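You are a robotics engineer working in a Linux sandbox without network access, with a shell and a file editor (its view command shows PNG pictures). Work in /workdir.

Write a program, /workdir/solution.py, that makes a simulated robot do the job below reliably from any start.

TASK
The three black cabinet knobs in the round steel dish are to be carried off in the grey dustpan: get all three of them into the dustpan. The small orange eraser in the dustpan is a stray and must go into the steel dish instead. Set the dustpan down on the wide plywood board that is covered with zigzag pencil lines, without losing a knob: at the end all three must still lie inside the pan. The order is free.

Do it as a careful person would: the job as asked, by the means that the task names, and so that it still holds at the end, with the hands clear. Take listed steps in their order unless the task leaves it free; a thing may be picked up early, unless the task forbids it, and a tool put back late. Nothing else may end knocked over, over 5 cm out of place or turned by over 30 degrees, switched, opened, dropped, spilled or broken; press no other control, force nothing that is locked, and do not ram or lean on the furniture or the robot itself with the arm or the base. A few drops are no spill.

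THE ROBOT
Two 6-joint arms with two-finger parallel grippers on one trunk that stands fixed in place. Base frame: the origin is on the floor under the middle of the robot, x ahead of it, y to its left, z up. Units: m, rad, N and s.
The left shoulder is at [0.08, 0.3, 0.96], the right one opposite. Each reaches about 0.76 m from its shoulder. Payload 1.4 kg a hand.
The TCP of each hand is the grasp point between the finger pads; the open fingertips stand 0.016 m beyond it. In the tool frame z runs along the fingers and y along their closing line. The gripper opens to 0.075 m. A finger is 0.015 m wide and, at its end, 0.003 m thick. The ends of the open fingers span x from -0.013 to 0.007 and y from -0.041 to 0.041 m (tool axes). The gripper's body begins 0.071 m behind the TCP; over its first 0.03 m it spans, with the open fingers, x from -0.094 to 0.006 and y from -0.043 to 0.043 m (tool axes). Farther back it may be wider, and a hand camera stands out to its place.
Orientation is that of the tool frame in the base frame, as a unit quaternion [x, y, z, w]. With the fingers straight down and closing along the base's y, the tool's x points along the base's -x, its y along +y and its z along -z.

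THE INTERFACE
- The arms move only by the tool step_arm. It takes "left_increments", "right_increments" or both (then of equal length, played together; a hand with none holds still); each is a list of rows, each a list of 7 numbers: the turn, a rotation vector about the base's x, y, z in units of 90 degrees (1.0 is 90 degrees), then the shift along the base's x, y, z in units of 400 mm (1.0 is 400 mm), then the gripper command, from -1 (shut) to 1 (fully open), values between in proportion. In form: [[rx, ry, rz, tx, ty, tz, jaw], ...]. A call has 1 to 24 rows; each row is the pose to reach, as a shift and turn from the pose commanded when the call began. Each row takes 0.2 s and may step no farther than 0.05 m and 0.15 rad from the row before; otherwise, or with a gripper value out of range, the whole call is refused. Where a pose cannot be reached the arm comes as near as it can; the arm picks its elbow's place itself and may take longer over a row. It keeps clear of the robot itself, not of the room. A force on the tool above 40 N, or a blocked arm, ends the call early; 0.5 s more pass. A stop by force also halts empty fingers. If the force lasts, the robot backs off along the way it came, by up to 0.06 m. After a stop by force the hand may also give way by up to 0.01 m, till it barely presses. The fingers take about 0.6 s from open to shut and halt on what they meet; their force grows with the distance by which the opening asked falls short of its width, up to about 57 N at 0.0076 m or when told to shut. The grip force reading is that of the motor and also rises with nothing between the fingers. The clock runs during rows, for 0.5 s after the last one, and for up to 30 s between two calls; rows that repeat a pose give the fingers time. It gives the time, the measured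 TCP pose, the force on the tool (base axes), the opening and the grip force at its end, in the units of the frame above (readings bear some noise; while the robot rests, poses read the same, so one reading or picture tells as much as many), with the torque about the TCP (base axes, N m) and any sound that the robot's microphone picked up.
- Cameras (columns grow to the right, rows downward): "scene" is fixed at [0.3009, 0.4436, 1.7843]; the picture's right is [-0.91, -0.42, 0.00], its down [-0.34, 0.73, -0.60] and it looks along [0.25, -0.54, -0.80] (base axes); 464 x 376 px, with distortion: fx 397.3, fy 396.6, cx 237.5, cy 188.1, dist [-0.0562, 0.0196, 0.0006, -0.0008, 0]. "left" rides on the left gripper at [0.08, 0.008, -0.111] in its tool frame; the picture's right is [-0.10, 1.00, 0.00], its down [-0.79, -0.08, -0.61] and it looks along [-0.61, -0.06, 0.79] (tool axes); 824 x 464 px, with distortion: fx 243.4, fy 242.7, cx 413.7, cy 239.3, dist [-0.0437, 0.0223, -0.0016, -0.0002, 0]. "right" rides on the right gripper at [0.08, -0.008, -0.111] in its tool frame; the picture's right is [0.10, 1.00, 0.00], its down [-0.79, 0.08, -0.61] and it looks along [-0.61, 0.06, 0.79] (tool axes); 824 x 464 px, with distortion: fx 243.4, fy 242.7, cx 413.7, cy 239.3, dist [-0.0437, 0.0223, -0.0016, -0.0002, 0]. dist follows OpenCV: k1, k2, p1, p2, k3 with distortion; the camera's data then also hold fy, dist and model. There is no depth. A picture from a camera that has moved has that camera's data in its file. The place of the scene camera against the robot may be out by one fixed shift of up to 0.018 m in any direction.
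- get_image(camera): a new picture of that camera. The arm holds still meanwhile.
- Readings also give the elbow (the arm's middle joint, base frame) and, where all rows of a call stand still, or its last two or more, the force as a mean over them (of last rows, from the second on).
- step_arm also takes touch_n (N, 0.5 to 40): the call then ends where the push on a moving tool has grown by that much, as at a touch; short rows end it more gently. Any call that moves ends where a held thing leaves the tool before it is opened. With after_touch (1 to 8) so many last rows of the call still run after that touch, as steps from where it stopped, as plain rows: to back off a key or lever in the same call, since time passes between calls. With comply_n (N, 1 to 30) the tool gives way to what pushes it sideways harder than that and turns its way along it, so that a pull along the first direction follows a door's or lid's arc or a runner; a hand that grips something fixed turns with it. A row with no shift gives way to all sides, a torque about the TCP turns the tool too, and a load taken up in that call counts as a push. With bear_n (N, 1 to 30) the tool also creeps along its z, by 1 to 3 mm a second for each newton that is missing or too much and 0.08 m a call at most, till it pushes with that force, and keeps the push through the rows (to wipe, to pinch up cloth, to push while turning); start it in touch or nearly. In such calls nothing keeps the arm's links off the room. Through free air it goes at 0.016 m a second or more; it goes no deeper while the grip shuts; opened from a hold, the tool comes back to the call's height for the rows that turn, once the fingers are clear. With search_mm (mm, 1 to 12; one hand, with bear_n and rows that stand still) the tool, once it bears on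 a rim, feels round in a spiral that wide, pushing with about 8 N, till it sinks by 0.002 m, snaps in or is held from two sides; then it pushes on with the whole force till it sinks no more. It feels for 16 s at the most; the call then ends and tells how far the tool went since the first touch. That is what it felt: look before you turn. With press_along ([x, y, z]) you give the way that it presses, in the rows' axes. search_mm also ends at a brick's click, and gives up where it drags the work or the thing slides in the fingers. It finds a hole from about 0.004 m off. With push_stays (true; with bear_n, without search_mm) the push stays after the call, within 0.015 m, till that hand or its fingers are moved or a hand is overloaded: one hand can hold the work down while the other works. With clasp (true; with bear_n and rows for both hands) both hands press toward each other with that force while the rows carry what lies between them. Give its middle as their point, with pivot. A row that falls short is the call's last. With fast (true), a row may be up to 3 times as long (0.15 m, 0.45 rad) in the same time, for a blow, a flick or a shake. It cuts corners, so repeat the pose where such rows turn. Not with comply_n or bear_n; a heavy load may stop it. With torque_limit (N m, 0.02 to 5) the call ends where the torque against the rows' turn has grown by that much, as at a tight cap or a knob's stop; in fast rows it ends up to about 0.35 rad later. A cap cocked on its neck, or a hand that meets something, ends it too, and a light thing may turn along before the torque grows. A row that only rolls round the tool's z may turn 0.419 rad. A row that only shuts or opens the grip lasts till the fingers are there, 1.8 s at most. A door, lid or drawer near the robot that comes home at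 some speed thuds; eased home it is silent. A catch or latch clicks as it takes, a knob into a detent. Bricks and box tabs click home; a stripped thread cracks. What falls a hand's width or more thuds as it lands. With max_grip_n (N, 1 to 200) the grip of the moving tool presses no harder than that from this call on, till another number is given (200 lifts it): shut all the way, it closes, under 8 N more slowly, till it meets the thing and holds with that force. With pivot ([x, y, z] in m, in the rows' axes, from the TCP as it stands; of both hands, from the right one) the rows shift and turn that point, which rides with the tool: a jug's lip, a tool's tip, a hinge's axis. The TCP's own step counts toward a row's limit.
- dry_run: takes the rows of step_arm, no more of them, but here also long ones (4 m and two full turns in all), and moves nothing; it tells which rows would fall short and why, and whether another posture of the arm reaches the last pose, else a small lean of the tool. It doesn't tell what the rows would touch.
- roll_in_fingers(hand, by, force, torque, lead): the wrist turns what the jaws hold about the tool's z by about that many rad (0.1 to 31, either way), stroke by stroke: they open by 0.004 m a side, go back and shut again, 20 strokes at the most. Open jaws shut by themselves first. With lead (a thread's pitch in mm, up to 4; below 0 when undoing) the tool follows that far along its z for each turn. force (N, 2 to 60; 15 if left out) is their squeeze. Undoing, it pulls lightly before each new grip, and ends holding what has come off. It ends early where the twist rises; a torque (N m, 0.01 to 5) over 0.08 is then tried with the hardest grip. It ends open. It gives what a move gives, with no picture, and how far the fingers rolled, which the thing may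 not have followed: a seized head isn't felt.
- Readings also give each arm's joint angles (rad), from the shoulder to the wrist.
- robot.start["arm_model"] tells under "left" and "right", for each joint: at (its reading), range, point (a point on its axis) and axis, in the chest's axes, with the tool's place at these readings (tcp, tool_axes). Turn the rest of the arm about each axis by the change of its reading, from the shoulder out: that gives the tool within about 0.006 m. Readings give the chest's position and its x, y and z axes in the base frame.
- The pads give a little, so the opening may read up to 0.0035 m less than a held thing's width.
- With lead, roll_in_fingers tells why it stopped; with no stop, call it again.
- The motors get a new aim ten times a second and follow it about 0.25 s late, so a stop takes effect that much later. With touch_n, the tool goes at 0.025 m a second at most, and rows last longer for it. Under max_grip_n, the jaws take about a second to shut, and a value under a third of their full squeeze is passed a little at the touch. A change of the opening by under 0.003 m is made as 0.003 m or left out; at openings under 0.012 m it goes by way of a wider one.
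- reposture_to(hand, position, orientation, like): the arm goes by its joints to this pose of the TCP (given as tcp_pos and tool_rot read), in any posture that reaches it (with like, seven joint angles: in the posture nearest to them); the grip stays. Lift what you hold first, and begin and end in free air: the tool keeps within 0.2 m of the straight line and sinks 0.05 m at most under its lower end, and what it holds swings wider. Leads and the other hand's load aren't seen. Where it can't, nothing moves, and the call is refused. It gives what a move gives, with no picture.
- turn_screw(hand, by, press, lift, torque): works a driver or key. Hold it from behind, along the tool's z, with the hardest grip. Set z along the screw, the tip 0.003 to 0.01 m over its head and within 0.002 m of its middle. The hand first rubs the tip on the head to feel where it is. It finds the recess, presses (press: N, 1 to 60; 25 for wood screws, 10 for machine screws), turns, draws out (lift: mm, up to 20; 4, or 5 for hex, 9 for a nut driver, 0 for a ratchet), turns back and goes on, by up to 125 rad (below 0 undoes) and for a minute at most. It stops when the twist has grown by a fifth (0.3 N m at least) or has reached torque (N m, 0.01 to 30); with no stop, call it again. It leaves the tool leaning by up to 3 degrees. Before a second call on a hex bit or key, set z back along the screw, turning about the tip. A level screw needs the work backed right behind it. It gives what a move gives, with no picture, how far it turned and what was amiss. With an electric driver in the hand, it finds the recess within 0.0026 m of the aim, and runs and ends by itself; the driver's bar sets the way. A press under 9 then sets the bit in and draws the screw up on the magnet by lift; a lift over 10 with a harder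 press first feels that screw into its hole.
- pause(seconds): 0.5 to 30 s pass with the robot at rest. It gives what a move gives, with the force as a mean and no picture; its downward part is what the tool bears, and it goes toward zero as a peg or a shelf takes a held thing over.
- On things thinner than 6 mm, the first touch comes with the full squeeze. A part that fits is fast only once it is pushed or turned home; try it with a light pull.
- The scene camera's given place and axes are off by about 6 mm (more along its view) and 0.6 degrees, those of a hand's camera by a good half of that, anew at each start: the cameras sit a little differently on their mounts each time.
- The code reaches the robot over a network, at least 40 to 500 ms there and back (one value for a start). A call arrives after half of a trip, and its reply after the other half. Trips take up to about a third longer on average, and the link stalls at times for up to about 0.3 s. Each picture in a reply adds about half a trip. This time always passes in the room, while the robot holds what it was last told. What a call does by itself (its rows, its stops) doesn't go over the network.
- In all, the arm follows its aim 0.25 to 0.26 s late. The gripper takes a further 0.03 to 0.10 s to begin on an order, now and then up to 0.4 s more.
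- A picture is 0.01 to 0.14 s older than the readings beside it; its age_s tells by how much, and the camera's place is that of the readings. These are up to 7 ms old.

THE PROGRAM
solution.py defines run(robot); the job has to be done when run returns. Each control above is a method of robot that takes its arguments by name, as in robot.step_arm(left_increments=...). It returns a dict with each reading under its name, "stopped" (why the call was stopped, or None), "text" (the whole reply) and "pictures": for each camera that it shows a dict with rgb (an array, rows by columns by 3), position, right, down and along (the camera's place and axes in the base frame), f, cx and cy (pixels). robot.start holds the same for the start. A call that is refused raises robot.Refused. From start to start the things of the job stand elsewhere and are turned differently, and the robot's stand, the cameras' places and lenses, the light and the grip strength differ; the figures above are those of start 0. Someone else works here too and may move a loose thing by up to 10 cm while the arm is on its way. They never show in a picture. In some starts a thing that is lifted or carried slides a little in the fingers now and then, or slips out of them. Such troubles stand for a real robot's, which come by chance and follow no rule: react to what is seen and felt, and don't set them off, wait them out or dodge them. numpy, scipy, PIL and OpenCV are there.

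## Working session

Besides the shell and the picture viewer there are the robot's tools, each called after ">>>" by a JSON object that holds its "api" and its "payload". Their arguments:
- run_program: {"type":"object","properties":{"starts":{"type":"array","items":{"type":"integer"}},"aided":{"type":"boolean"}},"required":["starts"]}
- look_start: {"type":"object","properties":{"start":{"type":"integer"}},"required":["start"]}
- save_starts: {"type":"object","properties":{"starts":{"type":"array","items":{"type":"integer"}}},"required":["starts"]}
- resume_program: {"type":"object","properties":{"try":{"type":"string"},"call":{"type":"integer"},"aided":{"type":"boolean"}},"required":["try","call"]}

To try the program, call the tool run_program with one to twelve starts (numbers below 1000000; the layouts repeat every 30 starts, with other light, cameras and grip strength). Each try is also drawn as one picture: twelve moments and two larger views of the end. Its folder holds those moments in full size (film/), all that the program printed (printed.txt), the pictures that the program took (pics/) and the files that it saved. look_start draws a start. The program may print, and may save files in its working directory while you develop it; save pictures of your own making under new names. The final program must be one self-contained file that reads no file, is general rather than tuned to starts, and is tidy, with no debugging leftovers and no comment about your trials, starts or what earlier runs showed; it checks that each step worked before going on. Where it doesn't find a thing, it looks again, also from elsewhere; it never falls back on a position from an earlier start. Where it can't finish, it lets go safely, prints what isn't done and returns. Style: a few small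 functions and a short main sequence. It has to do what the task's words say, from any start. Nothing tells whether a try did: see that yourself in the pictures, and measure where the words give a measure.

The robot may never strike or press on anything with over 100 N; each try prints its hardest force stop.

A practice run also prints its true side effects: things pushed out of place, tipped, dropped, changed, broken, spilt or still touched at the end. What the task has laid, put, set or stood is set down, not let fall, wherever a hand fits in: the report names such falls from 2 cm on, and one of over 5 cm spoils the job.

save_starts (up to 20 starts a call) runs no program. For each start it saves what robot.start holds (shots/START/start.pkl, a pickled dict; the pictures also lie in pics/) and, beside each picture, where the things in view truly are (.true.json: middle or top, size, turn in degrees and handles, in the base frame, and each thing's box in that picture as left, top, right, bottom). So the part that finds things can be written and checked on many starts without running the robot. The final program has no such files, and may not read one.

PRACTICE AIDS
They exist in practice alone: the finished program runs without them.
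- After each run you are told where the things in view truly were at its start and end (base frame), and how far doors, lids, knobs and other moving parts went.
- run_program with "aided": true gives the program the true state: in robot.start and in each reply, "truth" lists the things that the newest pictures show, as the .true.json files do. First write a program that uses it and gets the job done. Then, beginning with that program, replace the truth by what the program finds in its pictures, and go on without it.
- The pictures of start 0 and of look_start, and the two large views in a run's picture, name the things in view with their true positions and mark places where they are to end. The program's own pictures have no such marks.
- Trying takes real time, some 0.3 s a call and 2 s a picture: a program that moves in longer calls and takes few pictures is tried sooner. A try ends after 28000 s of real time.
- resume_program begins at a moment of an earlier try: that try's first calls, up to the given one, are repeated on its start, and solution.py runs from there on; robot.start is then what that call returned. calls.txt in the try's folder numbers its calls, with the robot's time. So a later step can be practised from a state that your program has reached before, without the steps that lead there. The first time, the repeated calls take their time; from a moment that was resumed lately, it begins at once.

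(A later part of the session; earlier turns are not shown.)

View /workdir/dev/z.png

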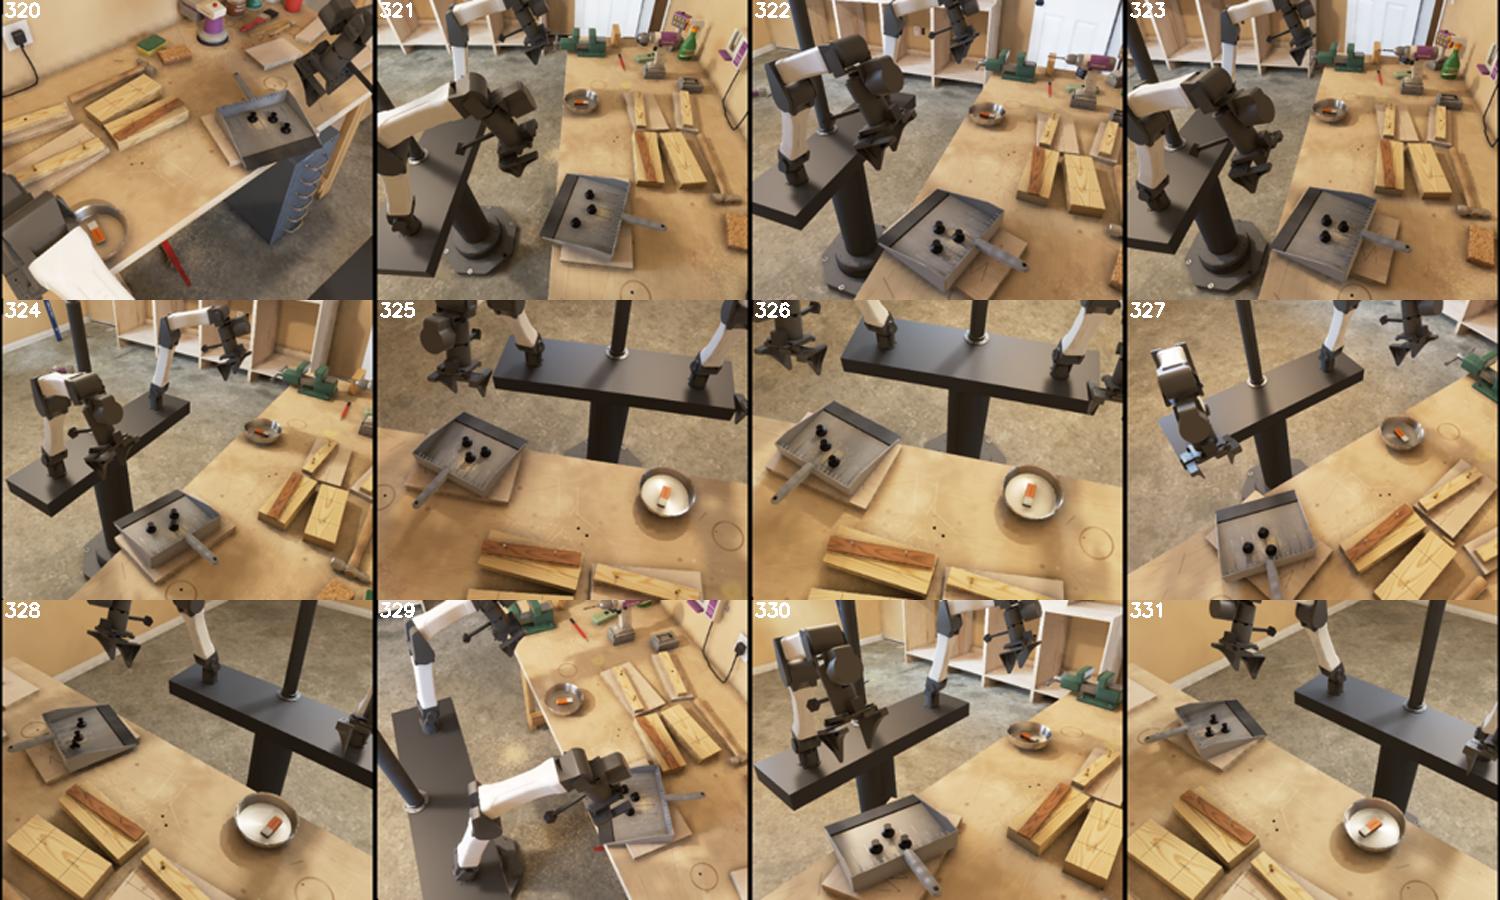

